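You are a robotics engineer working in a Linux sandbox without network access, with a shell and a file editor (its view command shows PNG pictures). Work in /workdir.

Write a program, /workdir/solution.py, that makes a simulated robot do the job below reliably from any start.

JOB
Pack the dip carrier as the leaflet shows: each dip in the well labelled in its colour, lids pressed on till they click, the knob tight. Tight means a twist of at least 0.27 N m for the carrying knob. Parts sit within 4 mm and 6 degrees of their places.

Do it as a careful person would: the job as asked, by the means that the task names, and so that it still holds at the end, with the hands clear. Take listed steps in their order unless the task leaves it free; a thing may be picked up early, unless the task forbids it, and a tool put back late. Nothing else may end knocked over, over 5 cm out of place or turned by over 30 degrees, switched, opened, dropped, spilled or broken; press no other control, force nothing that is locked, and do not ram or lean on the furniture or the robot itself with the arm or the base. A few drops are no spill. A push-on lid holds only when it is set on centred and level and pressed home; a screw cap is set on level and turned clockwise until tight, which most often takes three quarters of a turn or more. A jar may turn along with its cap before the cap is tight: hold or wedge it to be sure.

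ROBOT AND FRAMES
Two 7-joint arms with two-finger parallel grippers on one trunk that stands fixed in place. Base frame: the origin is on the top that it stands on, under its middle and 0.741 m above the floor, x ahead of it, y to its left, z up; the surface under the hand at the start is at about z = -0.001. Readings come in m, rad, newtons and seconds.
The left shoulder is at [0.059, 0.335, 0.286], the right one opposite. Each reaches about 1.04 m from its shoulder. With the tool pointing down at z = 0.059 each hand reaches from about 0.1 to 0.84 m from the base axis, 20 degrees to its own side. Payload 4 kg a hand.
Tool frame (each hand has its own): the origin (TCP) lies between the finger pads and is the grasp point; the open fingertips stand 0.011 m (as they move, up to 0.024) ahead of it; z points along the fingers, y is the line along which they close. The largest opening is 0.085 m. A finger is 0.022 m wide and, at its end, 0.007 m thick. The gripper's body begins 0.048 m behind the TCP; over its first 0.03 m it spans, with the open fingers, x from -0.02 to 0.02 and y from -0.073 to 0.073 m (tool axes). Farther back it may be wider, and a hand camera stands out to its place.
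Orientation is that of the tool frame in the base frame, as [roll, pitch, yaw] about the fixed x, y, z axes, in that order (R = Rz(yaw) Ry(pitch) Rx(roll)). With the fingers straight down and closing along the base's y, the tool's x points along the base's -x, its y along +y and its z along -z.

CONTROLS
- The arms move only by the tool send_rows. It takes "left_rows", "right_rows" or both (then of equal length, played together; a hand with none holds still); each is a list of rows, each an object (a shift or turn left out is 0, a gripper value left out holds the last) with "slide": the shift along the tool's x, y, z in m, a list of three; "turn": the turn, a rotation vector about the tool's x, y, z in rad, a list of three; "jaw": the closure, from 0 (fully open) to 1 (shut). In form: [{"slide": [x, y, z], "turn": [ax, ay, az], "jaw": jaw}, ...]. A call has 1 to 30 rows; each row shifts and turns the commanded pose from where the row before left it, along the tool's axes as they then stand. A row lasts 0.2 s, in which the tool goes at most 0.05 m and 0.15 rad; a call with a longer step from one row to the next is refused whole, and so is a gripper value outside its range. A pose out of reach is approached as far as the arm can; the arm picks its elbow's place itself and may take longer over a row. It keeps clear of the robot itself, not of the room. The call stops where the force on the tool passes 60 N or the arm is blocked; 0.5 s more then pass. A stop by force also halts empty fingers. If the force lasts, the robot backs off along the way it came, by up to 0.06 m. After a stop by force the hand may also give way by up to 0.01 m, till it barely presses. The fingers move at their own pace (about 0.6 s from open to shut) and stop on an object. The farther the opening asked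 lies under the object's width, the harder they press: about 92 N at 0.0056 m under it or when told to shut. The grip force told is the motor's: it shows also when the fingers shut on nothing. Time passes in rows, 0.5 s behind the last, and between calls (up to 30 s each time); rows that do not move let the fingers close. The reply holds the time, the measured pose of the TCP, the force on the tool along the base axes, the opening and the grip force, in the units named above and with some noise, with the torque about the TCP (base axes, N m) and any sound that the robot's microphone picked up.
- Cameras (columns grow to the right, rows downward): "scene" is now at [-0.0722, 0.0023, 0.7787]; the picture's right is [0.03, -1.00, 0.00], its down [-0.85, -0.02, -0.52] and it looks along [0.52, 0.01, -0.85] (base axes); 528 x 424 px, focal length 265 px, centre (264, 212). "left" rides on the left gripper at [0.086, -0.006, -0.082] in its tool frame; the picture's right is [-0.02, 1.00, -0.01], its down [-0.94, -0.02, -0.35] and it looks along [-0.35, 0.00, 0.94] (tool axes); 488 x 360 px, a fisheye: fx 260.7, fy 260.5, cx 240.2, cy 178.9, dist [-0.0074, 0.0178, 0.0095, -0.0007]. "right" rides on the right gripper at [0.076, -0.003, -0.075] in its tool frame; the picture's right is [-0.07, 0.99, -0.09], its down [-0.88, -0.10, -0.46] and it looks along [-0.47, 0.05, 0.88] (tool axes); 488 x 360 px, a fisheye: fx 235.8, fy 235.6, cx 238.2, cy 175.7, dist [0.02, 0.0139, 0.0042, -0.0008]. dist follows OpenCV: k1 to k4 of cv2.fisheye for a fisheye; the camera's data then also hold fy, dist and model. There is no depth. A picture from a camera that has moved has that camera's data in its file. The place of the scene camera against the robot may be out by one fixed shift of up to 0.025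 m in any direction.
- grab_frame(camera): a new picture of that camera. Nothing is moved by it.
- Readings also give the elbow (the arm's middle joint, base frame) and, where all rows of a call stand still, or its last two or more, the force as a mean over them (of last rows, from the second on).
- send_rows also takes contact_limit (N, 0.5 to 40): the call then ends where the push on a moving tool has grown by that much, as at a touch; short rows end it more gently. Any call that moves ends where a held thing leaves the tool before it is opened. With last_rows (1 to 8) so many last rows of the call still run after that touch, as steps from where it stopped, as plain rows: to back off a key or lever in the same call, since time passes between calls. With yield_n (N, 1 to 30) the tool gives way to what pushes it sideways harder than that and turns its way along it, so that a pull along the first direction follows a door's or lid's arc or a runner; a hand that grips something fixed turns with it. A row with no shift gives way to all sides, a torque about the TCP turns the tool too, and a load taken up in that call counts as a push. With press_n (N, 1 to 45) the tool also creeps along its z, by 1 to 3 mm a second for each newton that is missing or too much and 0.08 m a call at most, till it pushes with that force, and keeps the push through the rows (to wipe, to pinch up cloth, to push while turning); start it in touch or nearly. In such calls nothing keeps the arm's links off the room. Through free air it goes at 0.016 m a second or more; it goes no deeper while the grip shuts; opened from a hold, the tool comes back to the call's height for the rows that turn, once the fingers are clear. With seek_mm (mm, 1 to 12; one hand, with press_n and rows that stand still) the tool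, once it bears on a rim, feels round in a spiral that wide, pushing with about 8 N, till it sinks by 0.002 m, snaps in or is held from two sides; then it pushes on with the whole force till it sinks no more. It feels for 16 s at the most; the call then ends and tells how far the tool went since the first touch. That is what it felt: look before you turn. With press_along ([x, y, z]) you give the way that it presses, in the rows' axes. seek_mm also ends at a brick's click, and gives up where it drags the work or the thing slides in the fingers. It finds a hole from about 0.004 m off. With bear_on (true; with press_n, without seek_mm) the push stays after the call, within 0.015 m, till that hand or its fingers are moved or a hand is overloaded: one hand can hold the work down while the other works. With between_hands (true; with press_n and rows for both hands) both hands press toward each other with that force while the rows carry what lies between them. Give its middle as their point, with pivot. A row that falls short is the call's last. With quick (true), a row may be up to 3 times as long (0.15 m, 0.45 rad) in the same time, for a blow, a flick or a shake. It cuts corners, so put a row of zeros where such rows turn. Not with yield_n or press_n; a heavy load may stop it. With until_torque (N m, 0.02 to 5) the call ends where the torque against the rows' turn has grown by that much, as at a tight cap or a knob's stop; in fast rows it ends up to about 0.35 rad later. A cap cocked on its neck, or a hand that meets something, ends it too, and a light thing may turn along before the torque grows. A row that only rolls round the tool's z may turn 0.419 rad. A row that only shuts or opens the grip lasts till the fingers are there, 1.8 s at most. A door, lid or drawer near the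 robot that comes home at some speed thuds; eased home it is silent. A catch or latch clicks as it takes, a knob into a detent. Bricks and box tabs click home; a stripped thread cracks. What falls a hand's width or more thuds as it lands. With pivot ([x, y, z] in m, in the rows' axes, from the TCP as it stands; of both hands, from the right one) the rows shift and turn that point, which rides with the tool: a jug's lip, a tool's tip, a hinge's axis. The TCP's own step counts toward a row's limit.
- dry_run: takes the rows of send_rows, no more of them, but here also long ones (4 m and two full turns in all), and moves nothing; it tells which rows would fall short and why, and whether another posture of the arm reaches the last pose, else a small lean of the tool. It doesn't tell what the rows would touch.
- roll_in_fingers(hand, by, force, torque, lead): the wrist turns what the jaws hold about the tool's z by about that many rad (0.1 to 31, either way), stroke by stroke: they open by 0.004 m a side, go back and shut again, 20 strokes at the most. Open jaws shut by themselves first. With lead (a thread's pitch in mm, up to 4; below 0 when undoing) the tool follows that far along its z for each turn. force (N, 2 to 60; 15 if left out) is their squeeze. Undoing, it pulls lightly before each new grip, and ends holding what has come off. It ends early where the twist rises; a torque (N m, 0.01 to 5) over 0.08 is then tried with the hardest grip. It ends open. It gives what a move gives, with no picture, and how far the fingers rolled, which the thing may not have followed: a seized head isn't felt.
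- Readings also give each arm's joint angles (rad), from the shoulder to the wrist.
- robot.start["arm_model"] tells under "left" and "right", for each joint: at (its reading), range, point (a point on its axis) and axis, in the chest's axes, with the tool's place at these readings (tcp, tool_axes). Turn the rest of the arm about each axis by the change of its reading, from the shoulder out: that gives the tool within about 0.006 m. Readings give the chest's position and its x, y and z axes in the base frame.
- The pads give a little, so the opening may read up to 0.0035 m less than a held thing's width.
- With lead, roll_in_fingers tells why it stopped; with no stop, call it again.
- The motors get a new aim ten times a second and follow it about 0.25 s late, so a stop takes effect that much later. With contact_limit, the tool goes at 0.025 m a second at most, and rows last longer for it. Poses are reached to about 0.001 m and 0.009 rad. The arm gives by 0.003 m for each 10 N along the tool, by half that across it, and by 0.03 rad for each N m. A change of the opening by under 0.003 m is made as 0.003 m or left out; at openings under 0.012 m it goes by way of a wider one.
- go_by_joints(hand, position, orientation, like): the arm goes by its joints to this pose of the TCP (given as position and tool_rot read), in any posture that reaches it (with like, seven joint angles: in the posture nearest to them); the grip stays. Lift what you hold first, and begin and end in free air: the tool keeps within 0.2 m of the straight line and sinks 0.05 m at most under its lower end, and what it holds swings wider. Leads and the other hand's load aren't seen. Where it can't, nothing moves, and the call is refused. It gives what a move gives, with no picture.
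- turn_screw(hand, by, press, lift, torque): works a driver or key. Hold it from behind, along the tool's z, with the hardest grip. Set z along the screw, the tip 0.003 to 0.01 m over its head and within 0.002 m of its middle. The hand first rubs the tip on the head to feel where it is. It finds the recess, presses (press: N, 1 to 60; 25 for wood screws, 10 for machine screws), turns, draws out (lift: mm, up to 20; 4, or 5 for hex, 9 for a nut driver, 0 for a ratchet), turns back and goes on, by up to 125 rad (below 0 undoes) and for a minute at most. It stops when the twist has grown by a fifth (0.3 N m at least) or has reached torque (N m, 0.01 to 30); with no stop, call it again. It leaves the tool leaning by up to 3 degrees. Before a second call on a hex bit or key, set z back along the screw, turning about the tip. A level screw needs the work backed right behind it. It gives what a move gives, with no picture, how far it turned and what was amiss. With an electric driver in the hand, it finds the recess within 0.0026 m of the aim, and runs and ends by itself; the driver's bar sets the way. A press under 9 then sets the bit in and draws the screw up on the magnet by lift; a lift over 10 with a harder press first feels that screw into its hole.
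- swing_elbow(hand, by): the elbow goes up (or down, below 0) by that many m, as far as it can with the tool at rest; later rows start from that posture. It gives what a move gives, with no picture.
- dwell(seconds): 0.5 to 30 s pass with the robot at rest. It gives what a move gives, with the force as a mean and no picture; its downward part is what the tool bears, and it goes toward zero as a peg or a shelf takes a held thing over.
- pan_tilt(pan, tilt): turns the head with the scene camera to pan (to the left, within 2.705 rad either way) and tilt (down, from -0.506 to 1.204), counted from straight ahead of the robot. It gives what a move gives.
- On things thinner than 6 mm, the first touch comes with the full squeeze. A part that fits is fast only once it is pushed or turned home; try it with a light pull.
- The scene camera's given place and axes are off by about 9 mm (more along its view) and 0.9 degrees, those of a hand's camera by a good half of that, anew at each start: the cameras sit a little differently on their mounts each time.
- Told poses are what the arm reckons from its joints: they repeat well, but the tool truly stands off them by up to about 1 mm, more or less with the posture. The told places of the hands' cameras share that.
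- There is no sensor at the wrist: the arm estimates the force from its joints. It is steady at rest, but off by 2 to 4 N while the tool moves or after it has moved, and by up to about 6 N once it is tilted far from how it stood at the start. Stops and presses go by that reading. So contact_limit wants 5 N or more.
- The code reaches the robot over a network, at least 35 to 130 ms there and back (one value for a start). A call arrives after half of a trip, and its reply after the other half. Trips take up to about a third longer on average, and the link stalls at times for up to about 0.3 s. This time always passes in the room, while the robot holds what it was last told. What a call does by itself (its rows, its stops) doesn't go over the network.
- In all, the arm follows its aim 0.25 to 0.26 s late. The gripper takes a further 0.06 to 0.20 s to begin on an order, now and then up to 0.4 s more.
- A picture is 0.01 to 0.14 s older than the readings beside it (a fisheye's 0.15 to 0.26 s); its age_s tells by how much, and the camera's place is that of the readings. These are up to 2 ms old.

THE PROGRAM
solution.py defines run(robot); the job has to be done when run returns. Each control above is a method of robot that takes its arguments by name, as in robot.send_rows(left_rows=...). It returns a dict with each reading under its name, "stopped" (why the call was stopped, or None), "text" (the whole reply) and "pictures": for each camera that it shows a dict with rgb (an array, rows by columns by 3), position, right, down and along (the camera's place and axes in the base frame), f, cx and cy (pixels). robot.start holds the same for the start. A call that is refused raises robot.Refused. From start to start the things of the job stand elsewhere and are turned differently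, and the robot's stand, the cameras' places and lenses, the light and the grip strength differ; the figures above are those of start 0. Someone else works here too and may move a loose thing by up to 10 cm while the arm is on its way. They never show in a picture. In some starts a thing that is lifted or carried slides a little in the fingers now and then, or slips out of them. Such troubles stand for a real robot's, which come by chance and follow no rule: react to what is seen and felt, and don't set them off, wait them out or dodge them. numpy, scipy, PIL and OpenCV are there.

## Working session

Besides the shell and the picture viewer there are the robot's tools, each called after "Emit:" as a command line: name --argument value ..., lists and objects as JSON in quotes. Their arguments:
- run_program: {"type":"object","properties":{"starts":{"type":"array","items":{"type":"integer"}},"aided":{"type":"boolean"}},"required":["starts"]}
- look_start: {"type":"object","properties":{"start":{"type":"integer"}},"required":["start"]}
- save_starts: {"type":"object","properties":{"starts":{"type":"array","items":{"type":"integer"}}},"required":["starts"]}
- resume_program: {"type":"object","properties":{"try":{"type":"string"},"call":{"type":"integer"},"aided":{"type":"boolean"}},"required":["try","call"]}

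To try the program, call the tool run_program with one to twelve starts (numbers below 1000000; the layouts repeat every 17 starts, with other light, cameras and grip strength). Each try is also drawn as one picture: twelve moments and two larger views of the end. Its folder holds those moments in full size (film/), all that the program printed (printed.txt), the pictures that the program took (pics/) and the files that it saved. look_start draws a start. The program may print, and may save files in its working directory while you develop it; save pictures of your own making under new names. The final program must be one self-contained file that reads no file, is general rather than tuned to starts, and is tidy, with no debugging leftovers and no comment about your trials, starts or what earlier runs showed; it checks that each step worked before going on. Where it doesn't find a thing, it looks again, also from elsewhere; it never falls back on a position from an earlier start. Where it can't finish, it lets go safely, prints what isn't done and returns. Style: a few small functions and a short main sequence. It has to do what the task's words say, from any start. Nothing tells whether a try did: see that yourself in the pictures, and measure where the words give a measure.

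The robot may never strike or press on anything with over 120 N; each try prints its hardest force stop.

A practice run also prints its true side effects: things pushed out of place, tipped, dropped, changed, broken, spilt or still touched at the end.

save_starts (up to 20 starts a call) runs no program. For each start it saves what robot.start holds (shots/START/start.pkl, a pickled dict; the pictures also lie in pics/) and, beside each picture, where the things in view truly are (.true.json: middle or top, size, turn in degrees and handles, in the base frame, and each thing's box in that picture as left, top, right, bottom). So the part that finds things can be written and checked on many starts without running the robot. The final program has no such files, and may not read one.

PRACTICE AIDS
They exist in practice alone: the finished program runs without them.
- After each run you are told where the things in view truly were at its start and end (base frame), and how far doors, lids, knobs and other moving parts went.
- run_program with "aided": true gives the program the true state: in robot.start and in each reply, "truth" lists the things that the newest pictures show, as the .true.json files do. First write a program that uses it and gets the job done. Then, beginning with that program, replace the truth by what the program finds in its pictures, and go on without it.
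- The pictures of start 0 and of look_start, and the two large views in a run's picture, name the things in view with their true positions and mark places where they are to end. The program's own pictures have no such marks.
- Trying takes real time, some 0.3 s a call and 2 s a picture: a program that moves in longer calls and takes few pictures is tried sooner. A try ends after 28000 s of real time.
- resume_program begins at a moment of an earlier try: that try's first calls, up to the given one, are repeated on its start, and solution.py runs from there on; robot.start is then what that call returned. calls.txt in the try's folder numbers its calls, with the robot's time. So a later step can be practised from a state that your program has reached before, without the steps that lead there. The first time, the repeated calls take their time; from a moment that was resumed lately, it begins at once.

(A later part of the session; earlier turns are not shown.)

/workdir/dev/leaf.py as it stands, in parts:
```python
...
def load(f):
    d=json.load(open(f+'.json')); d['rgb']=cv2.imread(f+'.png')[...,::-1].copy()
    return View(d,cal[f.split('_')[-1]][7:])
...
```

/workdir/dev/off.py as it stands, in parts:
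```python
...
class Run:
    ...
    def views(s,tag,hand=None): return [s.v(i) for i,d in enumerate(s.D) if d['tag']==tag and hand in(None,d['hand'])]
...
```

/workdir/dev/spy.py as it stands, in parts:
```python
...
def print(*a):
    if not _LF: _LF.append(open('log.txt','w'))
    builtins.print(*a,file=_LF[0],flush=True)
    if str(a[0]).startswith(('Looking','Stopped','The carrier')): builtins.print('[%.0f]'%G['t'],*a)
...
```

Emit:
run_program --starts '[30,32,43,22]' --aided true

```text
start 30: the program ran to its end; ended at 1139 s after 725 calls; force stops 0; side effects: none; picture: runs/026_start30/film.png
truly, at the start (base frame, m): dip carrier middle [0.419, -0.108, 0.034], turned -48.0 degrees; barbecue dip middle [0.282, 0.001, 0.022], turned 19.0 degrees; garlic dip middle [0.225, 0.156, 0.022], turned 105.0 degrees; chili dip middle [0.195, -0.028, 0.022], turned 28.0 degrees; mustard dip middle [0.274, 0.218, 0.022], turned 178.0 degrees; herb dip middle [0.108, 0.048, 0.022], turned 38.0 degrees; curry dip middle [0.059, 0.11, 0.012], turned 162.0 degrees; keeper disc middle [0.327, 0.11, 0.012], turned -145.0 degrees; dip lid middle [0.526, -0.368, 0.009], turned -128.0 degrees; dip lid middle [0.741, -0.21, -0.002], turned -121.0 degrees; dip lid middle [0.643, -0.451, 0.006], turned -138.0 degrees; dip lid middle [0.545, -0.228, 0.009], turned -154.0 degrees; dip lid middle [0.621, -0.327, 0.009], turned 137.0 degrees; dip lid middle [0.736, -0.382, -0.002], turned -75.0 degrees; carrying knob middle [0.604, -0.177, 0.025], turned 104.0 degrees; dip lid board middle [0.601, -0.319, -0.002], turned -43.0 degrees
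truly, at the end (base frame, m): dip carrier middle [0.42, -0.106, 0.034], turned -49.0 degrees; barbecue dip middle [0.363, -0.157, 0.018], turned -11.0 degrees; garlic dip middle [0.435, -0.18, 0.018], turned 127.0 degrees; chili dip middle [0.493, -0.13, 0.018], turned -18.0 degrees; mustard dip middle [0.477, -0.056, 0.018], turned 105.0 degrees; herb dip middle [0.406, -0.032, 0.018], turned -7.0 degrees; curry dip middle [0.348, -0.081, 0.018], turned 34.0 degrees; keeper disc middle [0.419, -0.107, 0.051], turned -168.0 degrees; dip lid middle [0.435, -0.18, 0.036], turned -97.0 degrees; dip lid middle [0.348, -0.081, 0.036], turned 67.0 degrees; dip lid middle [0.363, -0.157, 0.036], turned -114.0 degrees; dip lid middle [0.406, -0.032, 0.036], turned -117.0 degrees; dip lid middle [0.477, -0.056, 0.036], turned -125.0 degrees; dip lid middle [0.493, -0.13, 0.036], turned -1.0 degrees; carrying knob middle [0.42, -0.106, 0.08], turned 118.0 degrees; dip pot board middle [0.235, 0.078, -0.002], turned -42.0 degrees
[150] Looking again, since parts have been moved.
[1136] The carrier is packed and its knob is tight.

start 32: the program ran to its end; ended at 1533 s after 1023 calls; force stops 0; side effects: none; picture: runs/026_start32/film.png
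truly, at the start (base frame, m): dip carrier middle [0.396, -0.022, 0.037], turned -84.0 degrees; barbecue dip middle [0.243, 0.388, 0.026], turned -87.0 degrees; garlic dip middle [0.357, 0.194, 0.026], turned 179.0 degrees; chili dip middle [0.277, 0.189, 0.026], turned 33.0 degrees; mustard dip middle [0.248, 0.273, 0.026], turned -137.0 degrees; herb dip middle [0.325, 0.288, 0.026], turned 69.0 degrees; curry dip middle [0.407, 0.376, 0.026], turned -94.0 degrees; keeper disc middle [0.453, 0.218, 0.016], turned 53.0 degrees; dip lid middle [0.313, -0.205, 0.013], turned 144.0 degrees; dip lid middle [0.292, -0.296, 0.013], turned -156.0 degrees; dip lid middle [0.284, -0.414, 0.009], turned -177.0 degrees; dip lid middle [0.444, -0.203, 0.013], turned 34.0 degrees; dip lid middle [0.453, -0.297, 0.013], turned 147.0 degrees; dip lid middle [0.463, -0.415, 0.01], turned -120.0 degrees; carrying knob middle [0.532, -0.246, 0.028], turned -162.0 degrees; dip pot board middle [0.365, 0.278, 0.002], turned -92.0 degrees
truly, at the end (base frame, m): dip carrier middle [0.396, -0.021, 0.037], turned -84.0 degrees; barbecue dip middle [0.323, -0.029, 0.022], turned 153.0 degrees; garlic dip middle [0.46, -0.414, 0.022], turned 42.0 degrees; chili dip middle [0.439, -0.083, 0.022], turned 17.0 degrees; mustard dip middle [0.471, -0.014, 0.022], turned -174.0 degrees; herb dip middle [0.428, 0.047, 0.022], turned 84.0 degrees; curry dip middle [0.353, 0.039, 0.022], turned -146.0 degrees; keeper disc middle [0.453, 0.218, 0.016], turned 53.0 degrees; dip lid middle [0.46, -0.421, 0.038], turned 24.0 degrees; dip lid middle [0.292, -0.296, 0.013], turned -162.0 degrees; dip lid middle [0.284, -0.413, 0.009], turned -176.0 degrees; dip lid middle [0.32, -0.135, 0.016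], turned 21.0 degrees; dip lid middle [0.439, -0.083, 0.04], turned 147.0 degrees; dip lid middle [0.458, -0.451, 0.025], turned -130.0 degrees; carrying knob middle [0.532, -0.245, 0.028], turned -162.0 degrees; dip lid board middle [0.413, -0.283, 0.002], turned -87.0 degrees
[489] Looking again, since the lid is not seen on its seat.
[590] Looking again, since the lid does not go down on its seat.
[720] Looking again, since the lid does not go down on its seat.
[884] Looking again, since the dip for this lid cannot be made out.
[1060] Looking again, since the lid does not go down on its seat.
[1235] Looking again, since the lid does not go down on its seat.
[1402] Looking again, since the lid does not go down on its seat.
[1531] Stopped, since the dip for this lid cannot be made out. Not done: 5 x lid, 1 x keeper disc, 1 x knob.

start 43: the program ran to its end; ended at 1135 s after 726 calls; force stops 0; side effects: none; picture: runs/026_start43/film.png
truly, at the start (base frame, m): dip carrier middle [0.398, -0.091, 0.039], turned -54.0 degrees; barbecue dip middle [0.124, 0.182, 0.022], turned -40.0 degrees; garlic dip middle [0.197, -0.028, 0.027], turned -159.0 degrees; chili dip middle [0.298, 0.033, 0.027], turned -162.0 degrees; mustard dip middle [0.237, 0.202, 0.027], turned -1.0 degrees; herb dip middle [0.15, -0.001, 0.027], turned -33.0 degrees; curry dip middle [0.09, 0.091, 0.027], turned -96.0 degrees; keeper disc middle [0.322, 0.127, 0.017], turned 81.0 degrees; dip lid middle [0.516, -0.298, 0.013], turned -118.0 degrees; dip lid middle [0.583, -0.378, 0.013], turned 167.0 degrees; dip lid middle [0.681, -0.397, 0.013], turned -100.0 degrees; dip lid middle [0.594, -0.194, 0.013], turned 124.0 degrees; dip lid middle [0.777, -0.22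, 0.013], turned 1.0 degrees; dip lid middle [0.706, -0.292, 0.013], turned 20.0 degrees; carrying knob middle [0.737, -0.351, 0.029], turned 58.0 degrees; dip leaflet middle [0.599, 0.11, 0.131], turned -41.0 degrees
truly, at the end (base frame, m): dip carrier middle [0.401, -0.09, 0.039], turned -54.0 degrees; barbecue dip middle [0.339, -0.135, 0.024], turned -115.0 degrees; garlic dip middle [0.408, -0.164, 0.024], turned 112.0 degrees; chili dip middle [0.468, -0.121, 0.024], turned -177.0 degrees; mustard dip middle [0.46, -0.047, 0.024], turned 16.0 degrees; herb dip middle [0.391, -0.016, 0.024], turned -41.0 degrees; curry dip middle [0.332, -0.061, 0.024], turned -149.0 degrees; keeper disc middle [0.401, -0.09, 0.056], turned 148.0 degrees; dip lid middle [0.408, -0.164, 0.041], turned -147.0 degrees; dip lid middle [0.339, -0.135, 0.041], turned 153.0 degrees; dip lid middle [0.468, -0.121, 0.041], turned -54.0 degrees; dip lid middle [0.391, -0.016, 0.041], turned 86.0 degrees; dip lid middle [0.332, -0.061, 0.041], turned 39.0 degrees; dip lid middle [0.46, -0.047, 0.041], turned 140.0 degrees; carrying knob middle [0.401, -0.09, 0.085], turned -168.0 degrees; dip pot board middle [0.23, 0.105, 0.003], turned -42.0 degrees
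[1132] The carrier is packed and its knob is tight.

start 22: the program ran to its end; ended at 1386 s after 963 calls; force stops 0; side effects: none; picture: runs/026_start22/film.png
truly, at the start (base frame, m): dip carrier middle [0.415, 0.019, 0.033], turned -89.0 degrees; barbecue dip middle [0.426, 0.191, 0.02], turned -69.0 degrees; garlic dip middle [0.324, 0.424, 0.015], turned 26.0 degrees; chili dip middle [0.418, 0.336, 0.02], turned 157.0 degrees; mustard dip middle [0.35, 0.228, 0.02], turned 35.0 degrees; herb dip middle [0.338, 0.297, 0.02], turned 65.0 degrees; curry dip middle [0.498, 0.341, 0.02], turned 49.0 degrees; keeper disc middle [0.53, 0.216, 0.01], turned 164.0 degrees; dip lid middle [0.285, -0.166, 0.005], turned 35.0 degrees; dip lid middle [0.317, -0.267, 0.007], turned -75.0 degrees; dip lid middle [0.254, -0.346, 0.003], turned -19.0 degrees; dip lid middle [0.409, -0.202, 0.007], turned 155.0 degrees; dip lid middle [0.452, -0.29, 0.007], turned 154.0 degrees; dip lid middle [0.544, -0.266, 0.005], turned 54.0 degrees; carrying knob middle [0.472, -0.412, 0.013], turned 168.0 degrees; dip lid board middle [0.41, -0.266, -0.003], turned -95.0 degrees
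truly, at the end (base frame, m): dip carrier middle [0.416, 0.019, 0.033], turned -89.0 degrees; barbecue dip middle [0.339, 0.017, 0.018], turned -91.0 degrees; garlic dip middle [0.38, -0.048, 0.018], turned -5.0 degrees; chili dip middle [0.456, -0.046, 0.018], turned 112.0 degrees; mustard dip middle [0.492, 0.02, 0.018], turned 58.0 degrees; herb dip middle [0.452, 0.087, 0.018], turned 111.0 degrees; curry dip middle [0.377, 0.085, 0.018], turned -11.0 degrees; keeper disc middle [0.53, 0.216, 0.01], turned 165.0 degrees; dip lid middle [0.377, 0.085, 0.036], turned 96.0 degrees; dip lid middle [0.339, 0.017, 0.036], turned 30.0 degrees; dip lid middle [0.492, 0.02, 0.036], turned 48.0 degrees; dip lid middle [0.456, -0.046, 0.036], turned 132.0 degrees; dip lid middle [0.38, -0.048, 0.036], turned 155.0 degrees; dip lid middle [0.452, 0.086, 0.042], turned 163.0 degrees; carrying knob middle [0.472, -0.412, 0.013], turned 168.0 degrees; dip leaflet middle [0.673, -0.013, 0.125], turned -95.0 degrees
[451] Looking again, since the fingers closed on no lid.
[712] Looking again, since stopped in row 1 (right hand): the held thing left the tool; the commanded pose is now the measured one.
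[795] Looking again, since stopped in row 2 (right hand): the held thing left the tool; the commanded pose is now the measured one.
[919] Looking again, since the lid does not go down on its seat.
[1027] Looking again, since the lid does not go down on its seat.
[1116] Looking again, since stopped in row 8 (left hand): the held thing left the tool; the commanded pose is now the measured one.
[1227] Looking again, since a lid did not click.
[1384] Stopped, since the lid does not go down on its seat. Not done: 1 x lid, 1 x keeper disc, 1 x knob.
```

```bash
cd /workdir; cut -c1-260 runs/026_start32/log.txt | sed -n '3,4p;28,52p'; echo; cut -c1-260 runs/026_start22/log.txt | sed -n '3,4p;29,100p'
```

```text
survey v20 [ 0.4175 -0.2943] [('kno', (531, -245, 47), 0.72, 1.5), ('lid', (443, -202, 18), 0.58, 1.0), ('lid', (452, -295, 18), 0.52, 0.6), ('lid', (311, -204, 16), 0.47, 0.7), ('lid', (463, -415, 13), 0.39, 12.8), ('lid', (291, -295, 17), 0.37, 1.4), ('lid',
survey v24 [0.3785 0.2643] [('kee', (453, 218, 23), 0.68, 0.4), ('dip', (407, 375, 44), 0.67, 1.1), ('dip', (324, 288, 44), 0.63, 0.7), ('dip', (356, 194, 44), 0.63, 1.6), ('dip', (243, 388, 44), 0.61, 1.3), ('dip', (277, 189, 44), 0.58, 1.6), ('dip', (248, 27
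     seated True contact -0.7 [-0.1 -0.4  0.1] 0.6 barbecu err [ 0.4 -0.3  0.8] tilt 0
[426 c267 v56] lid well 5 right [ 0.4525 -0.296   0.0177] tilt 0.0 lean 0.0 cost 0.8 ledge 0 dip lid err [-0.5  1.  -0.5] tilt 0
     grip -0.3 mm 19.9 N
     inhand [ 0.2 -0.1 -0.2] deg [ 0.2 -1.9  0. ] before: err [-0.9  0.3 -0.8] tilt 0 after: err [-0.9  0.4 -0.6] tilt 0
     seated True contact 0.4 [ 1.6  0.1 -1.1] 3.8 dip lid err [-0.7 -0.  -1.1] tilt 0
   [456 s call 290] ['stopped in row 4 (right hand): the held thing left the tool; the commanded pose is now the measured one'] ['<genexpr>', 'send', 'follow', '_w', 'line', 'back_off']
     pressed [-6.0, -1.3, 35.8]
[470 c299 v61] lid well 4 right [ 0.3123 -0.2048  0.0181] tilt 0.0 lean 0.0 cost 1.1 ledge 0 dip lid err [-0.7  0.2 -0.1] tilt 0
     grip -0.3 mm 21.4 N
     inhand [ 0.2  0.1 -0. ] deg [-0.3 -1.6 -0. ] before: err [-0.2  0.4  0.7] tilt 0 after: err [-0.2  0.3  0.7] tilt 0
Looking again, since the lid is not seen on its seat.
carrier Carrier(centre=array([ 0.3952, -0.0212,  0.017 ]), yaw=np.float64(0.10658496578498672), scale=np.float64(1.0532833056283106))
survey v69 [ 0.3664 -0.0892] [('kno', (531, -245, 47), 0.72, 1.5), ('lid', (463, -415, 13), 0.39, 12.8), ('lid', (291, -295, 17), 0.37, 1.4), ('lid', (282, -414, 13), 0.33, 13.0), ('lid', (443, -203, 16), 0.47, 2.0), ('lid', (366, -89, 44), 0.43, 4.7)]
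[526 c338 v71] lid well 4 right [ 0.444  -0.2029  0.018 ] tilt 0.0 lean 0.1 cost 1.1 ledge 0 dip lid err [-0.   1.1 -0.2] tilt 0
     grip -0.3 mm 20.8 N
     inhand [-0.  -0.1 -0.9] deg [0.2 0.5 0. ] before: err [-0.3 -0.4  0.6] tilt 0 after: err [-0.4 -0.3  1.5] tilt 0
     inhand [0.1 0.2 0.3] deg [ 0.1 -0.6  0. ] before: err [-0.1 -0.2  1.1] tilt 0 after: err [-0.  -0.4  0.8] tilt 0
     inhand [0.3 0.1 0.4] deg [ 0.3 -1.2  0. ] before: err [-0.7 -0.1  0.9] tilt 0 after: err [-0.5 -0.1  0.5] tilt 0
     inhand [ 0.1  0.1 -0.4] deg [-0.1  0.3 -0. ] before: err [0.1 0.3 0.5] tilt 1 after: err [0.2 0.2 0.9] tilt 1
     inhand [ 0.2  0.  -0.1] deg [ 0.1 -1.7  0. ] before: err [-0.2 -0.4  0.5] tilt 0 after: err [-0.2 -0.4  0.6] tilt 0
Looking again, since the lid does not go down on its seat.
carrier Carrier(centre=array([ 0.395 , -0.021 ,  0.0167]), yaw=np.float64(0.10658496578498672), scale=np.float64(1.0532833056283106))
survey v82 [ 0.4431 -0.2034] [('lid', (282, -414, 13), 0.33, 13.0), ('kno', (531, -245, 47), 0.74, 1.3), ('lid', (443, -202, 17), 0.52, 1.1), ('lid', (462, -416, 13), 0.37, 14.2), ('lid', (291, -295, 17), 0.35, 1.0)]
survey v86 [ 0.4175 -0.2943] [('kno', (531, -245, 47), 0.72, 0.8), ('lid', (443, -202, 18), 0.58, 0.5), ('lid', (462, -415, 14), 0.39, 13.2), ('lid', (291, -295, 17), 0.38, 1.0), ('lid', (282, -414, 13), 0.33, 12.8)]
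survey v90 [ 0.395 -0.021] [('kno', (531, -245, 47), 0.72, 0.8), ('lid', (462, -415, 14), 0.39, 13.2), ('lid', (291, -295, 17), 0.38, 1.0), ('lid', (282, -414, 13), 0.33, 12.8), ('lid', (443, -203, 16), 0.46, 0.4), ('lid', (366, -88, 44), 0.41, 1.9)]

survey v20 [ 0.3935 -0.2703] [('kno', (473, -412, 34), 0.77, 0.4), ('lid', (409, -202, 12), 0.64, 1.5), ('lid', (452, -290, 12), 0.62, 0.7), ('lid', (317, -267, 12), 0.58, 1.0), ('lid', (545, -266, 9), 0.5, 14.4), ('lid', (283, -166, 10), 0.45, 15.0), ('lid', 
survey v24 [0.4325 0.2883] [('dip', (419, 336, 38), 0.67, 1.1), ('dip', (498, 341, 39), 0.65, 1.1), ('kee', (530, 216, 17), 0.61, 0.8), ('dip', (426, 190, 38), 0.61, 1.3), ('dip', (351, 227, 38), 0.6, 1.8), ('dip', (339, 296, 38), 0.6, 1.3), ('dip', (320, 426,
[426 c274 v56] lid well 5 right [ 0.4528 -0.2907  0.0128] tilt 0.0 lean 0.0 cost 0.6 ledge 0 dip lid err [ 0.8 -0.7  0.5] tilt 0
Looking again, since the fingers closed on no lid.
carrier Carrier(centre=array([0.4161, 0.0187, 0.0126]), yaw=np.float64(0.020454588957383276), scale=np.float64(1.0882361312805624))
survey v62 [ 0.4529 -0.2907] [('kno', (473, -412, 35), 0.75, 0.5), ('lid', (393, -330, 12), 0.6, 0.7), ('lid', (409, -203, 12), 0.59, 1.2), ('lid', (545, -267, 10), 0.54, 14.8), ('lid', (317, -268, 12), 0.52, 0.6), ('lid', (283, -166, 10), 0.43, 16.2), ('lid',
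[488 c321 v64] lid well 4 right [ 0.3936 -0.33    0.0126] tilt 0.0 lean 0.0 cost 0.6 ledge 0 dip lid err [ 0.6 -1.   0.3] tilt 0
     grip -0.5 mm 17.6 N
     inhand [ 0.3  0.4 -0.7] deg [-0.3 -1.3  0. ] before: err [ 1.  -0.7  0.9] tilt 0 after: err [ 1.1 -1.1  1.6] tilt 0
     seated True contact 0.7 [ 1.4 -0.2 -1.3] 4.1 dip lid err [ 0.4 -0.3 -0.8] tilt 0
     pressed [-4.0, -1.9, 14.2]
[531 c353 v69] lid well 5 right [ 0.4095 -0.2028  0.0129] tilt 0.0 lean 0.0 cost 0.9 ledge 0 dip lid err [ 0.5 -0.8  0.6] tilt 0
     grip -0.5 mm 17.2 N
     inhand [ 0.2  0.3 -0.6] deg [-0.2 -1.6  0. ] before: err [ 1.1 -0.1  1.3] tilt 1 after: err [ 1.2 -0.4  1.8] tilt 1
     seated True contact -1.0 [ 1.1  0.3 -1.5] 2.6 dip lid err [ 1.1 -0.5  0.2] tilt 0
[566 c379 v74] lid well 3 right [ 0.3178 -0.2678  0.0126] tilt 0.0 lean 0.0 cost 1.1 ledge 0 dip lid err [ 0.8 -0.8  0.3] tilt 0
     grip -0.5 mm 16.0 N
     inhand [ 0.2  0.4 -1. ] deg [-0.5 -1.2 -0. ] before: err [0.2 0.2 1.2] tilt 0 after: err [0.5 0.5 2.2] tilt 0
     seated True contact -0.6 [-0.1 -0.4 -0.7] 2.0 dip lid err [1.  0.2 1.3] tilt 0
[605 c406 v79] lid well 2 right [ 0.284  -0.166   0.0114] tilt 14.2 lean -0.2 cost 1.8 ledge 0 dip lid err [ 0.3 -0.2  1.3] tilt 15
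     grip -0.1 mm 17.5 N
     inhand [-0.   0.2  0.2] deg [-0.5  0.   0.1] before: err [1.3 0.7 2.5] tilt 1 after: err [1.5 0.5 2.3] tilt 1
     seated True contact -1.3 [ 1.6 -0.1 -2.2] 1.8 dip lid err [ 1.4 -0.6 -0.2] tilt 0
[656 c439 v84] lid well 0 right [ 0.2533 -0.3464  0.0085] tilt 8.7 lean -0.4 cost 3.4 ledge 0 dip lid err [ 0.1 -0.5  0.2] tilt 10
     grip -0.5 mm 17.2 N
     inhand [ 0.   0.2 -0.9] deg [ 0.   0.3 -0. ] before: err [ 0.9 -0.5  1.2] tilt 2 after: err [ 1.2 -0.2  2. ] tilt 2
     seated True contact 0.1 [ 0.9 -0.  -1. ] 2.4 dip lid err [2.  0.6 0.1] tilt 0
     pressed [-2.1, -0.5, 10.6]
[700 c469 v89] lid well 1 right [ 0.5459 -0.2671  0.011 ] tilt 15.1 lean 0.6 cost 7.3 ledge 0 dip lid err [ 0.6 -1.   0.9] tilt 15
     grip -0.5 mm 17.1 N
   [709 s call 476] ['stopped in row 1 (right hand): the held thing left the tool; the commanded pose is now the measured one'] ['<genexpr>', 'send', 'follow', '_w', 'sweep', 'travel']
Looking again, since stopped in row 1 (right hand): the held thing left the tool; the commanded pose is now the measured one.
carrier Carrier(centre=array([0.4165, 0.0189, 0.0135]), yaw=np.float64(0.020454588957383276), scale=np.float64(1.0882361312805624))
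survey v95 [ 0.5715 -0.0993] [('kno', (473, -412, 35), 0.75, 0.5), ('lid', (504, -119, 2), 0.4, 5.1)]
[747 c501 v97] lid well 1 right [ 0.5042 -0.1183  0.0065] tilt 0.0 lean -0.1 cost 3.0 ledge 8 
     grip -0.5 mm 16.9 N
     inhand [-0.1  0.3  0.2] deg [-0.  1.  0.] before: err [ 0.5 -0.7  3.6] tilt 180 after: err [ 0.5 -1.   3.4] tilt 180
     inhand [-0.1  0.2 -0.4] deg [-0.1  1.6  0. ] before: err [ 0.7 -0.9  3.4] tilt 180 after: err [ 0.8 -1.2  3.8] tilt 180
     inhand [0. 0. 0.] deg [0. 0. 0.] before: err [ 0.1 -0.8  5.8] tilt 177 after: err [ 0.1 -0.8  5.8] tilt 177
     inhand [0. 0. 0.] deg [0. 0. 0.] before: err [ 0.7 -1.2  4.8] tilt 180 after: err [ 0.7 -1.2  4.8] tilt 180
   [793 s call 541] ['stopped in row 2 (right hand): the held thing left the tool; the commanded pose is now the measured one'] ['<genexpr>', 'send', 'follow', '_w', 'line', 'set_on']
Looking again, since stopped in row 2 (right hand): the held thing left the tool; the commanded pose is now the measured one.
carrier Carrier(centre=array([0.4163, 0.0191, 0.0132]), yaw=np.float64(0.020454588957383276), scale=np.float64(1.0882361312805624))
survey v107 [0.4562 0.0892] [('kno', (473, -412, 35), 0.75, 0.5), ('lid', (451, 176, 13), 0.52, 2.1)]
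[847 c571 v109] lid well 1 left [0.4509 0.1768 0.0146] tilt 0.0 lean 0.1 cost 2.7 ledge 0 dip lid err [ 0.9 -0.2  2.2] tilt 180
     grip -0.1 mm 17.2 N
     inhand [-0.2  0.4 -0.5] deg [-0.4  0.4 -0. ] before: err [ 0.2 -0.4  2.8] tilt 180 after: err [-0.3 -0.6  3.3] tilt 180
     inhand [-0.2 -0.1 -0.1] deg [0.1 0.4 0. ] before: err [-0.2 -0.5  3.2] tilt 180 after: err [-0.3 -0.3  3.4] tilt 180
     inhand [-0.1 -0.2 -0.4] deg [-0.1 -0.1 -0. ] before: err [-0.   0.1  2.4] tilt 180 after: err [-0.   0.3  2.7] tilt 180
     inhand [-0.1 -0.   0.1] deg [-0.2 -0.2 -0. ] before: err [ 0.2 -0.2  2.6] tilt 180 after: err [ 0.1 -0.2  2.5] tilt 180
     inhand [-0.1  0.2 -0.3] deg [ 0.1 -0.2  0. ] before: err [-0.1 -0.5  3. ] tilt 180 after: err [-0.3 -0.5  3.2] tilt 180
Looking again, since the lid does not go down on its seat.
carrier Carrier(centre=array([0.4162, 0.0197, 0.012 ]), yaw=np.float64(0.020454588957383276), scale=np.float64(1.0882361312805624))
survey v120 [0.4505 0.176 ] [('kno', (473, -412, 35), 0.75, 0.5), ('lid', (451, 176, 12), 0.45, 0.9)]
[955 c653 v122] lid well 1 left [0.4516 0.1757 0.0146] tilt 0.0 lean 0.1 cost 3.0 ledge 0 dip lid err [ 0.6 -0.3  2.3] tilt 180
     grip 0.7 mm 17.7 N
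     inhand [-0.1  0.2  0.1] deg [-0.2  0.1 -0. ] before: err [-0.2  0.5  2.4] tilt 180 after: err [-0.4  0.3  2.3] tilt 180
     inhand [-0.2  0.1 -0. ] deg [-0.1 -0.  -0. ] before: err [-0.1 -0.2  2.2] tilt 180 after: err [-0.3 -0.2  2.2] tilt 180
     inhand [-0.1  0.  -0.1] deg [ 0.  -0.3  0. ] before: err [0.2 0.1 2.6] tilt 180 after: err [0.1 0.2 2.7] tilt 180
     inhand [-0.1  0.   0. ] deg [0.1 0.2 0. ] before: err [-0.6 -0.2  2.2] tilt 180 after: err [-0.7 -0.2  2.1] tilt 180
     inhand [ 0.1 -0.2  0.2] deg [ 0.  -0.9  0. ] before: err [-0.3 -0.6  1.9] tilt 180 after: err [-0.1 -0.4  1.7] tilt 180
Looking again, since the lid does not go down on its seat.
carrier Carrier(centre=array([0.4165, 0.0195, 0.012 ]), yaw=np.float64(0.020454588957383276), scale=np.float64(1.0882361312805624))
survey v133 [0.4508 0.1754] [('kno', (473, -412, 35), 0.75, 0.5), ('lid', (451, 176, 12), 0.39, 1.8)]
[1065 c735 v135] lid well 1 left [0.4517 0.1761 0.0141] tilt 0.0 lean 0.1 cost 2.9 ledge 0 dip lid err [0.7 0.1 1.8] tilt 180
     grip 0.7 mm 17.8 N
     inhand [0.1 0.3 2.6] deg [-0.2 -1.7 -0. ] before: err [0.3 0.1 5.2] tilt 178 after: err [ 0.2 -0.3  2.6] tilt 178
     inhand [-0.   0.   0.4] deg [ 0.1 -0.2  0. ] before: err [ 0.2 -0.1  2.9] tilt 180 after: err [ 0.3 -0.1  2.5] tilt 180
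     inhand [ 0.  -0.1 -0.1] deg [ 0.1 -0.6  0. ] before: err [0.4 0.1 2.1] tilt 180 after: err [0.4 0.2 2.2] tilt 180
     inhand [-0.1  0.  -0.4] deg [ 0.  -0.1  0. ] before: err [-0.1 -0.4  2.3] tilt 180 after: err [-0.2 -0.3  2.7] tilt 180
     inhand [-0.   0.  -0.3] deg [ 0.1 -0.   0. ] before: err [-0.  -0.6  2.9] tilt 180 after: err [-0.1 -0.6  3.2] tilt 180
   [1116 s call 775] ['stopped in row 8 (left hand): the held thing left the tool; the commanded pose is now the measured one'] ['<genexpr>', 'send', 'follow', '_w', 'sweep', 'travel']
Looking again, since stopped in row 8 (left hand): the held thing left the tool; the commanded pose is now the measured one.
carrier Carrier(centre=array([0.4164, 0.0196, 0.0121]), yaw=np.float64(0.020454588957383276), scale=np.float64(1.0882361312805624))
```

```bash
cd /workdir && grep -n "stroke\|wring\|braced" runs/026_start30/log.txt runs/026_start43/log.txt | cut -c18-150 | awk 'NR<3 || /wring|braced/ || !/stroke 0.00/' ; grep -n "lid well\|keeper disc well\|knob well" runs/026_start43/log.txt | cut -c1-120; sed -n '3,6p' runs/026_start30/log.txt | cut -c1-400; sed -n '255,272p' runs/026_start43/calls.txt | cut -c1-150; head -2 runs/026_start43/log.txt; python3 - <<'E'
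import pickle
D=pickle.load(open('/workdir/runs/026_start43/views.pkl','rb'))
print([t for t in D[56]['truth'] if 'knob' in t['name'] or 'lid' in t['name']][-3:], D[53]['call'], D[53]['tag'], D[53]['carrier'])
E
```

```text
log.txt:67:[801 c530] braced right [-3.8, -1.9, 24.8] short 9.3
log.txt:69:       wring 0.02 16.7
log.txt:70:       wring -0.05 16.4
log.txt:71:       wring -0.09 16.3
log.txt:72:       wring -0.10 16.6
log.txt:73:       wring -0.08 15.4
log.txt:74:       wring -0.07 16.4
log.txt:75:       wring -0.02 15.8
log.txt:76:       wring -0.02 16.1
log.txt:77:       wring 0.04 16.6
log.txt:78:       wring 0.07 16.4
log.txt:79:       wring 0.08 16.1
log.txt:80:       wring -0.02 17.0
log.txt:81:     stroke 0.21 ([0.5, -0.2, 1.7], -0.05) [ 0.4168 -0.107   0.1093]
log.txt:92:       wring 0.31 21.5
log.txt:93:       wring 0.25 21.2
log.txt:94:       wring 0.30 21.0
log.txt:95:       wring 0.12 21.7
log.txt:96:       wring 0.49 20.5
log.txt:97:       wring 0.35 21.2
log.txt:98:       wring -0.04 20.9
log.txt:99:       wring 0.12 21.6
log.txt:100:       wring 0.56 21.3
log.txt:101:       wring 0.11 22.4
log.txt:102:       wring 0.76 21.9
log.txt:103:     stroke 0.52 ([0.6, -0.5, -2.3], -0.46) [ 0.4165 -0.1066  0.101 ]
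log.txt:71:[835 c552] braced right [-6.6, -3.3, 24.2] short 11.9
log.txt:81:       wring 0.13 17.3
log.txt:82:       wring 0.13 17.6
log.txt:83:       wring 0.21 17.7
log.txt:84:       wring 0.24 18.1
log.txt:85:       wring 0.20 17.6
log.txt:86:       wring 0.13 17.9
log.txt:87:       wring -0.01 17.6
log.txt:88:       wring 0.02 17.5
log.txt:89:       wring 0.17 17.0
log.txt:90:       wring 0.09 17.6
log.txt:91:       wring 0.04 17.5
log.txt:92:       wring 0.05 17.4
log.txt:93:     stroke 0.39 ([0.6, 0.7, 0.3], 0.1) [ 0.3993 -0.0917  0.1082]
log.txt:96:       wring 0.32 22.3
log.txt:97:       wring 0.31 23.0
log.txt:98:       wring 0.19 21.7
log.txt:99:       wring 0.45 22.2
log.txt:100:       wring 0.47 22.2
log.txt:101:       wring 0.46 21.7
log.txt:102:     stroke 0.49 ([2.6, -1.0, -0.4], -0.09) [ 0.3988 -0.0916  0.1055]
29:[424 c265 v56] lid well 4 right [ 0.5169 -0.2985  0.0179] tilt 0.0 lean 0.0 cost 0.8 ledge 0 dip lid err [ 0.9 -0.5 -
35:[472 c302 v61] lid well 5 right [ 0.6815 -0.3976  0.018 ] tilt 0.0 lean 0.0 cost 0.7 ledge 0 dip lid err [ 0.5 -0.6 -
40:[519 c338 v66] lid well 0 right [ 0.7072 -0.2922  0.0184] tilt 0.0 lean 0.0 cost 0.9 ledge 0 dip lid err [ 1.2 -0.2  
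46:[574 c379 v71] lid well 3 right [ 0.5844 -0.3786  0.0189] tilt 0.0 lean 0.0 cost 1.2 ledge 0 dip lid err [ 1.4 -0.6  
51:[618 c411 v76] lid well 1 right [ 0.5957 -0.1943  0.0186] tilt 0.0 lean 0.0 cost 0.9 ledge 0 dip lid err [ 1.7 -0.3  
57:[667 c448 v81] lid well 2 right [ 0.7785 -0.2206  0.0187] tilt 0.0 lean 0.1 cost 1.5 ledge 0 dip lid err [ 1.5 -0.6  
63:[734 c492 v86] keeper disc well None left [0.3225 0.1271 0.0248] tilt 0.0 lean 0.0 cost 0.3 ledge 0 keeper  err [ 0.5
67:[778 c520 v91] knob well None right [ 0.7375 -0.3523  0.0492] tilt 0.0 lean 0.0 cost 0.0 ledge 0 carryin err [ 0.5 -1
72:[843 c557 v96] knob well None left [ 0.3993 -0.0907  0.1136] tilt 0.0 lean 0.0 cost 0.0 ledge 0 carryin err [ 0.3 -0.
survey v20 [ 0.6094 -0.3161] [('kno', (603, -175, 45), 0.73, 0.4), ('lid', (621, -325, 14), 0.54, 1.0), ('lid', (741, -207, 3), 0.49, 1.0), ('lid', (525, -366, 13), 0.49, 0.8), ('lid', (544, -226, 14), 0.41, 2.5), ('lid', (736, -379, 3), 0.4, 2.4), ('lid', (644, -451, 11), 0.33, 16.2)]
survey v24 [0.2346 0.1001] [('dip', (272, 218, 43), 0.65, 1.8), ('kee', (326, 111, 20), 0.63, 0.4), ('dip', (106, 48, 41), 0.6, 1.4), ('dip', (281, 2, 41), 0.59, 1.2), ('dip', (58, 110, 31), 0.58, 1.6), ('dip', (194, -27, 41), 0.57, 1.4), ('dip', (224, 157, 42), 0.54, 0.3)]
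Looking again, since parts have been moved.
carrier Carrier(centre=array([ 0.4188, -0.1058,  0.0142]), yaw=np.float64(0.7283516330505788), scale=np.float64(1.073278685436786))
255 406.4 s send_rows
256 409.7 s send_rows
257 412.3 s send_rows
258 415.1 s send_rows
259 415.2 s grab_frame
260 417.2 s send_rows
261 417.3 s grab_frame
262 420.4 s send_rows
263 420.5 s grab_frame
264 421.9 s send_rows
265 423.9 s send_rows
266 425.2 s send_rows
267 426.1 s send_rows
268 426.9 s send_rows
269 427.7 s send_rows
270 429.1 s send_rows
271 431.7 s send_rows
272 431.8 s grab_frame
cal left Carrier(centre=array([ 0.3982, -0.0913,  0.0193]), yaw=np.float64(0.6284124360912593), scale=np.float64(1.059934620210871)) [ 0.0004 -0.0014 -0.0064  0.0039  0.0045  0.006 ]
cal right Carrier(centre=array([ 0.3998, -0.0909,  0.0175]), yaw=np.float64(0.6279880388674323), scale=np.float64(1.0629049553656227)) [-0.0044 -0.003   0.0044  0.0006  0.0039  0.0006]
[{'name': 'dip lid', 'centre': [0.706, -0.292, 0.013], 'size': [0.058, 0.058, 0.01], 'yaw': 20.0, 'tilt': 0, 'foot_top_z': [0.008, 0.019]}, {'name': 'carrying knob', 'centre': [0.737, -0.351, 0.029], 'size': [0.04, 0.04, 0.042], 'yaw': 58.0, 'tilt': 0, 'foot_top_z': [0.008, 0.05]}, {'name': 'dip lid board', 'centre': [0.663, -0.277, 0.003], 'size': [0.226, 0.274, 0.01], 'yaw': -36.0, 'tilt': 0, 'foot_top_z': [-0.001, 0.008]}] 251 move_to_seat {'centre': array([ 0.39812501, -0.09087375,  0.01886096]), 'yaw': np.float64(0.6281913061843731), 'scale': np.float64(1.0629049553656227)}
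```

```bash
cd /workdir && for s in 30 43; do grep  "stroke\|knob well\|left the tool" runs/026_start$s/log.txt | tail -n 16| cut -c1-150; done; grep -n "" runs/026_start30/calls.txt | sed -n '655,725p' | awk '{printf "%s %s %s; ", $1,$2,substr($4,1,4)}' | sed 's/[0-9]*://g'; cat runs/02[0-4]_start21/printed.txt | cut -c1-130 | head -n 90
```

```text
[743 c498 v106] knob well None right [ 0.6039 -0.176   0.0459] tilt 0.0 lean 0.0 cost 0.0 ledge 0 carryin err [-0.1  1.  -0.2] tilt 0
[811 c535 v111] knob well None left [ 0.417  -0.1073  0.1101] tilt 0.0 lean 0.0 cost 0.0 ledge 0 carryin err [-1.  -0.3 -1. ] tilt 0
     stroke 0.21 ([0.5, -0.2, 1.7], -0.05) [ 0.4168 -0.107   0.1093]
     stroke 0.00 ([1.3, -1.8, -0.6], 0.0) [ 0.4165 -0.1068  0.11  ]
     stroke 0.00 ([1.9, -5.8, -0.2], -0.22) [ 0.4168 -0.1066  0.1101]
     stroke 0.00 ([2.8, -2.6, 0.1], 0.03) [ 0.4163 -0.1076  0.11  ]
     stroke 0.00 ([2.5, -1.3, 1.8], 0.06) [ 0.4162 -0.1073  0.1102]
     stroke 0.00 ([2.7, -4.1, -1.2], -0.08) [ 0.4169 -0.1072  0.1105]
     stroke 0.00 ([3.2, -3.1, 0.1], 0.02) [ 0.4167 -0.1068  0.1101]
     stroke 0.00 ([3.9, -5.4, -1.1], -0.11) [ 0.4169 -0.1072  0.1101]
     stroke 0.00 ([4.6, -2.7, -0.2], -0.1) [ 0.4169 -0.1075  0.1106]
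     stroke 0.00 ([3.5, -3.1, -0.4], 0.02) [ 0.4169 -0.1068  0.1103]
     stroke 0.00 ([4.3, -4.8, -0.2], 0.04) [ 0.4171 -0.1068  0.1099]
     stroke 0.52 ([0.6, -0.5, -2.3], -0.46) [ 0.4165 -0.1066  0.101 ]
   [651 s call 438] ['stopped in row 5 (right hand): the held thing left the tool; the commanded pose is now the measured one'] ['<genexpr>', 'send', 
   [702 s call 475] ['stopped in row 4 (right hand): the held thing left the tool; the commanded pose is now the measured one'] ['<genexpr>', 'send', 
[778 c520 v91] knob well None right [ 0.7375 -0.3523  0.0492] tilt 0.0 lean 0.0 cost 0.0 ledge 0 carryin err [ 0.5 -1.3 -0.6] tilt 0
[843 c557 v96] knob well None left [ 0.3993 -0.0907  0.1136] tilt 0.0 lean 0.0 cost 0.0 ledge 0 carryin err [ 0.3 -0.7 -0.3] tilt 0
     stroke 0.00 ([-1.8, 2.6, 0.7], -0.04) [ 0.3988 -0.0912  0.1143]
     stroke 0.00 ([1.4, 2.5, 0.4], -0.06) [ 0.3987 -0.0908  0.1146]
     stroke 0.00 ([1.5, 0.8, 1.0], -0.12) [ 0.3987 -0.0908  0.1139]
     stroke 0.00 ([1.3, 2.0, -0.2], 0.04) [ 0.3993 -0.091   0.1138]
     stroke 0.00 ([0.8, 4.7, -0.5], 0.0) [ 0.3992 -0.091   0.115 ]
     stroke 0.00 ([1.0, 4.2, -0.1], 0.05) [ 0.3991 -0.0909  0.1146]
     stroke 0.00 ([1.1, 3.1, 0.1], -0.13) [ 0.3996 -0.0909  0.1139]
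     stroke 0.00 ([0.4, 4.0, -1.4], 0.0) [ 0.3998 -0.091   0.1144]
     stroke 0.39 ([0.6, 0.7, 0.3], 0.1) [ 0.3993 -0.0917  0.1082]
     stroke 0.00 ([3.4, 1.5, -0.1], 0.09) [ 0.3989 -0.0907  0.1075]
     stroke 0.00 ([4.3, 1.3, 0.3], -0.01) [ 0.3998 -0.0914  0.1083]
     stroke 0.49 ([2.6, -1.0, -0.4], -0.09) [ 0.3988 -0.0916  0.1055]
655 1042.5 send; 656 1043.3 send; 657 1044.7 send; 658 1051.2 send; 659 1053.3 send; 660 1059.9 send; 661 1060.7 send; 662 1061.4 send; 663 1062.2 send; 664 1063.6 send; 665 1067.0 send; 666 1067.7 send; 667 1068.5 send; 668 1069.3 send; 669 1070.1 send; 670 1070.9 send; 671 1071.7 send; 672 1072.5 send; 673 1073.2 send; 674 1074.0 send; 675 1074.8 send; 676 1075.6 send; 677 1076.4 send; 678 1077.3 send; 679 1078.1 send; 680 1078.8 send; 681 1079.6 send; 682 1080.4 send; 683 1081.2 send; 684 1082.0 send; 685 1082.8 send; 686 1083.6 send; 687 1084.3 send; 688 1085.2 send; 689 1085.9 send; 690 1086.7 send; 691 1087.5 send; 692 1088.3 send; 693 1089.1 send; 694 1089.9 send; 695 1090.7 send; 696 1091.5 send; 697 1092.2 send; 698 1093.2 send; 699 1094.1 send; 700 1095.6 send; 701 1096.4 send; 702 1097.3 send; 703 1098.1 send; 704 1098.8 send; 705 1099.7 send; 706 1100.5 send; 707 1101.3 send; 708 1102.1 send; 709 1102.9 send; 710 1104.8 send; 711 1108.4 send; 712 1110.0 send; 713 1113.4 send; 714 1116.2 send; 715 1117.8 send; 716 1120.3 send; 717 1123.0 send; 718 1125.6 send; 719 1128.6 send; 720 1132.1 send; 721 1133.9 send; 722 1134.0 grab; 723 1135.6 send; 724 1135.7 grab; 725 1138.5 send; [0.385 0.032 0.097] 0.0477
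open 0.000:-0.05 0.000:-0.06 0.000:-0.06
shut -0.001:0.06 [0.0, -2.7, -0.6]
pressed -0.001:-0.21 [-7.4, 6.2, 27.5]
up   0.011:-0.09 0.020:0.39 0.041:0.17 0.056:0.29 0.070:-0.10 0.090:0.41
down 0.075:-0.40 0.064:0.17
open 0.063:-0.03
back 0.001:-0.04 
shut -0.001:-0.01 [2.6, 0.3, -1.3]
pressed -0.001:-0.12 [-2.3, 4.4, 25.3]
up   0.014:0.18 0.029:-0.04 0.047:0.48 0.056:-0.47 0.077:0.39 0.084:0.32 0.102:0.27 0.117:0.36 0.135:-0.06 0.147:0.66
down 0.135:0.43 0.123:0.38
open 0.117:-0.01
back 0.002:-0.03 
shut 0.002:-0.04 [-2.9, 0.8, -0.6]
pressed -0.001:0.01 [-10.7, 5.5, 36.6]
up   0.005:0.43 0.016:-0.06 0.033:-0.13 0.053:-0.04 0.063:0.13 0.084:-0.03 0.098:-0.32 0.112:0.67 0.128:0.48 0.138:0.43 0.159:0.59
down 0.573:0.13 0.559:-0.15
open 0.559:-0.04
back -0.001:-0.05 
open grip 0 w 0.0477 [-1.44 -1.86  0.04  0.22 -0.16 -0.04] sd [0.05 0.1  0.05 0.01 0.01 0.01] dwell -0.06 -0.05
shut grip 30 w 0.0385 [-0.6  -1.76 -0.14  0.12  0.09 -0.06] sd [0.24 0.21 0.32 0.05 0.09 0.08] dwell -0.03 -0.02
  pr grip 29 w 0.0385 [-2.32 -1.02  3.84  0.22 -0.14 -0.07] sd [0.16 0.07 0.17 0.07 0.1  0.08] dwell -0.14 -0.02
  pr grip 29 w 0.0385 [-4.26  0.86 12.16  0.26 -0.13 -0.06] sd [0.14 0.12 0.4  0.03 0.04 0.03] dwell -0.01 -0.09
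  pr grip 29 w 0.0385 [-6.1   2.72 20.24  0.25 -0.09 -0.07] sd [0.   0.07 0.08 0.02 0.02 0.05] dwell -0.03 -0.06
shut grip 45 w 0.0381 [-2.1  -1.26 -0.54  0.16 -0.27 -0.04] sd [0.06 0.1  0.15 0.06 0.03 0.08] dwell 0.0 0.02
  pr grip 46 w 0.0381 [-2.92 -0.54  3.62  0.17 -0.22 -0.01] sd [0.07 0.08 0.07 0.03 0.01 0.03] dwell -0.11 0.0
  pr grip 46 w 0.0381 [-4.94  1.28 11.92  0.19 -0.22 -0.06] sd [0.15 0.1  0.15 0.06 0.04 0.07] dwell -0.04 0.02
  pr grip 45 w 0.0381 [-6.5   2.9  19.94  0.25 -0.13 -0.07] sd [0.06 0.06 0.05 0.04 0.02 0.03] dwell -0.12 -0.01
shut grip 78 w 0.0381 [-2.3  -1.5  -0.72  0.14 -0.3  -0.02] sd [0.09 0.09 0.04 0.04 0.04 0.06] dwell -0.09 -0.1
  pr grip 77 w 0.0381 [-3.12 -0.6   3.5   0.16 -0.26 -0.08] sd [0.04 0.   0.06 0.03 0.02 0.04] dwell -0.03 -0.06
  pr grip 78 w 0.0381 [-4.92  1.14 11.78  0.21 -0.21 -0.07] sd [0.04 0.08 0.19 0.02 0.03 0.05] dwell -0.1 -0.06
  pr grip 78 w 0.0381 [-6.68  2.86 19.8   0.26 -0.16 -0.11] sd [0.07 0.05 0.18 0.03 0.04 0.05] dwell -0.01 -0.12
feel 0.012665573319977454 [1.5, 1.1, 1.7]
[-2.  -0.8 12.6]
[-1.9 -0.9 12.6]
('knob', [24.0], 'carrier', [104.0])
  a 0.000 [-0.05, -0.04, -0.03, -0.03] mean -0.04 [-1.6, -1.8, 0.1] [-0.1, -0.2, 13.3]
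grip 46.1
  a -0.001 [-0.01, -0.08, 0.0, 0.01] mean -0.02 [-1.2, -1.6, -0.1] [-0.1, -0.1, 13.6]
  a 0.033 [0.35, 0.33, 0.17, 0.0] mean 0.21 [-0.6, -2.0, -0.9] [0.0, -0.1, 13.4]
  a 0.072 [0.3, 0.31, 0.05, 0.08] mean 0.18 [-0.6, -1.3, 2.9] [0.0, -0.5, 14.2]
  a 0.118 [-0.37, -0.49, -0.39, 0.06] mean -0.30 [-2.7, 0.4, 0.4] [0.2, 0.3, 13.1]
  a 0.159 [0.33, -0.13, -0.26, 0.21] mean 0.04 [-4.6, 2.8, -0.2] [-0.6, -0.1, 15.4]
  a 0.198 [-0.15, -0.2, -0.14, 0.39] mean -0.02 [-0.5, 1.9, -1.5] [-0.3, 0.6, 13.9]
  a 0.236 [-0.12, 0.3, -0.11, -0.04] mean 0.01 [2.0, -1.1, -2.1] [-0.7, -0.2, 15.6]
  a 0.278 [0.52, 0.15, -0.19, -0.31] mean 0.04 [0.1, 1.0, 2.1] [-1.4, -1.0, 17.1]
  a 0.316 [0.59, 0.24, -0.08, 0.28] mean 0.26 [4.8, -0.7, -1.6] [-1.3, 0.2, 15.1]
  a 0.353 [0.29, 0.16, 0.3, 0.26] mean 0.25 [5.1, -0.2, -1.2] [-2.0, 0.2, 15.4]
  a 0.390 [0.34, 0.03, 0.27, 0.52] mean 0.29 [5.7, -1.2, -2.8] [-2.3, 0.3, 15.2]
  a 0.428 [0.69, 0.42, 0.09, 0.4] mean 0.40 [-1.6, 2.7, -0.7] [-1.8, -1.2, 16.6]
  a 0.426 [0.05, 0.02, 0.04, 0.02] mean 0.03 [-0.3, 1.3, -0.7] [-1.3, -0.2, 15.6]
('knob', [3.0], 'carrier', [102.0])
grip 78.7
  a 0.425 [0.19, -0.48, -0.41, -0.39] mean -0.27 [-5.8, 3.3, -2.5] [-0.5, -0.3, 14.7]
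  a 0.475 [-0.21, -0.1, 0.42, 0.36] mean 0.12 [5.9, -1.6, -11.0] [-0.6, 0.2, 13.5]
  a 0.510 [-0.03, -0.08, -0.22, -0.11] mean -0.11 [4.0, 4.0, -0.1] [-1.9, 0.5, 12.6]
  a 0.548 [0.7, -0.01, 0.61, -0.09] mean 0.30 [-2.6, 4.4, -3.6] [-2.5, -2.9, 17.5]
  a 0.587 [0.84, -0.07, 0.02, -0.03] mean 0.19 [-0.7, 6.2, -5.7] [-2.7, -3.6, 16.6]
  a 0.623 [0.19, 0.47, 0.07, 0.1] mean 0.21 [0.5, 3.9, -8.7] [-3.7, -3.4, 19.5]
  a 0.667 [0.28, 0.7, 0.6, -0.05] mean 0.38 [-0.6, 8.3, -3.1] [-4.0, -4.6, 19.4]
  a 0.704 [0.12, 0.63, 0.66, -0.01] mean 0.35 [-1.3, 3.7, -11.8] [-3.7, -4.2, 18.3]
  a 0.744 [0.58, 0.05, 0.47, -0.16] mean 0.24 [-1.4, 6.6, -2.9] [-3.7, -4.7, 18.2]
  a 0.782 [0.13, 0.62, -0.01, 0.27] mean 0.25 [2.9, 3.1, -14.2] [-4.1, -5.2, 19.5]
  a 0.820 [0.07, 0.64, -0.14, 0.67] mean 0.31 [9.8, 1.4, -7.4] [-4.9, -2.2, 14.7]
  a 0.859 [0.66, -0.12, 0.56, 0.04] mean 0.29 [1.4, 6.8, -3.5] [-5.7, -4.4, 17.8]
  a 0.863 [-0.11, -0.11, -0.1, -0.1] mean -0.11 [1.1, -0.8, -1.0] [-2.7, -0.6, 15.2]
('knob', [-19.0], 'carrier', [92.0])
spun 
feel 0.012665573319977454 [1.5, 1.1, 1.7]
[-2.7 -1.8 19.5]
[-3.5 -2.5 24.4]
('knob', [24.0], 'carrier', [104.0])
  a 0.000 [-0.05, -0.05, -0.04, -0.04] mean -0.05 [-1.7, -1.8, 0.0] [-1.6, -1.7, 25.3]
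grip 19.2
  a 0.000 [-0.01, -0.03, -0.04, -0.01] mean -0.02 [-0.8, -1.5, -0.2] [-1.3, -1.7, 25.3]
  a 0.032 [0.47, 0.33, 0.3, 0.25] mean 0.34 [-0.4, -1.5, 0.3] [-1.3, -1.4, 25.2]
  a 0.069 [0.33, 0.38, 0.22, 0.22] mean 0.29 [0.4, -0.8, 0.4] [-1.2, -1.4, 25.2]
  a 0.110 [0.39, 0.34, 0.42, 0.17] mean 0.33 [0.1, -0.3, 0.3] [-1.3, -1.4, 25.3]
Traceback (most recent call last):
  File "solution.py", line 617, in run
    if rd()-t0>lim: break
       ~~^^
  File "solution.py", line 605, in rd
    for _ in range(4): arm.send([{}]); T.append(arm.read('ft_torque')[2])
                       ~~~~~~~~^^^^^^
```

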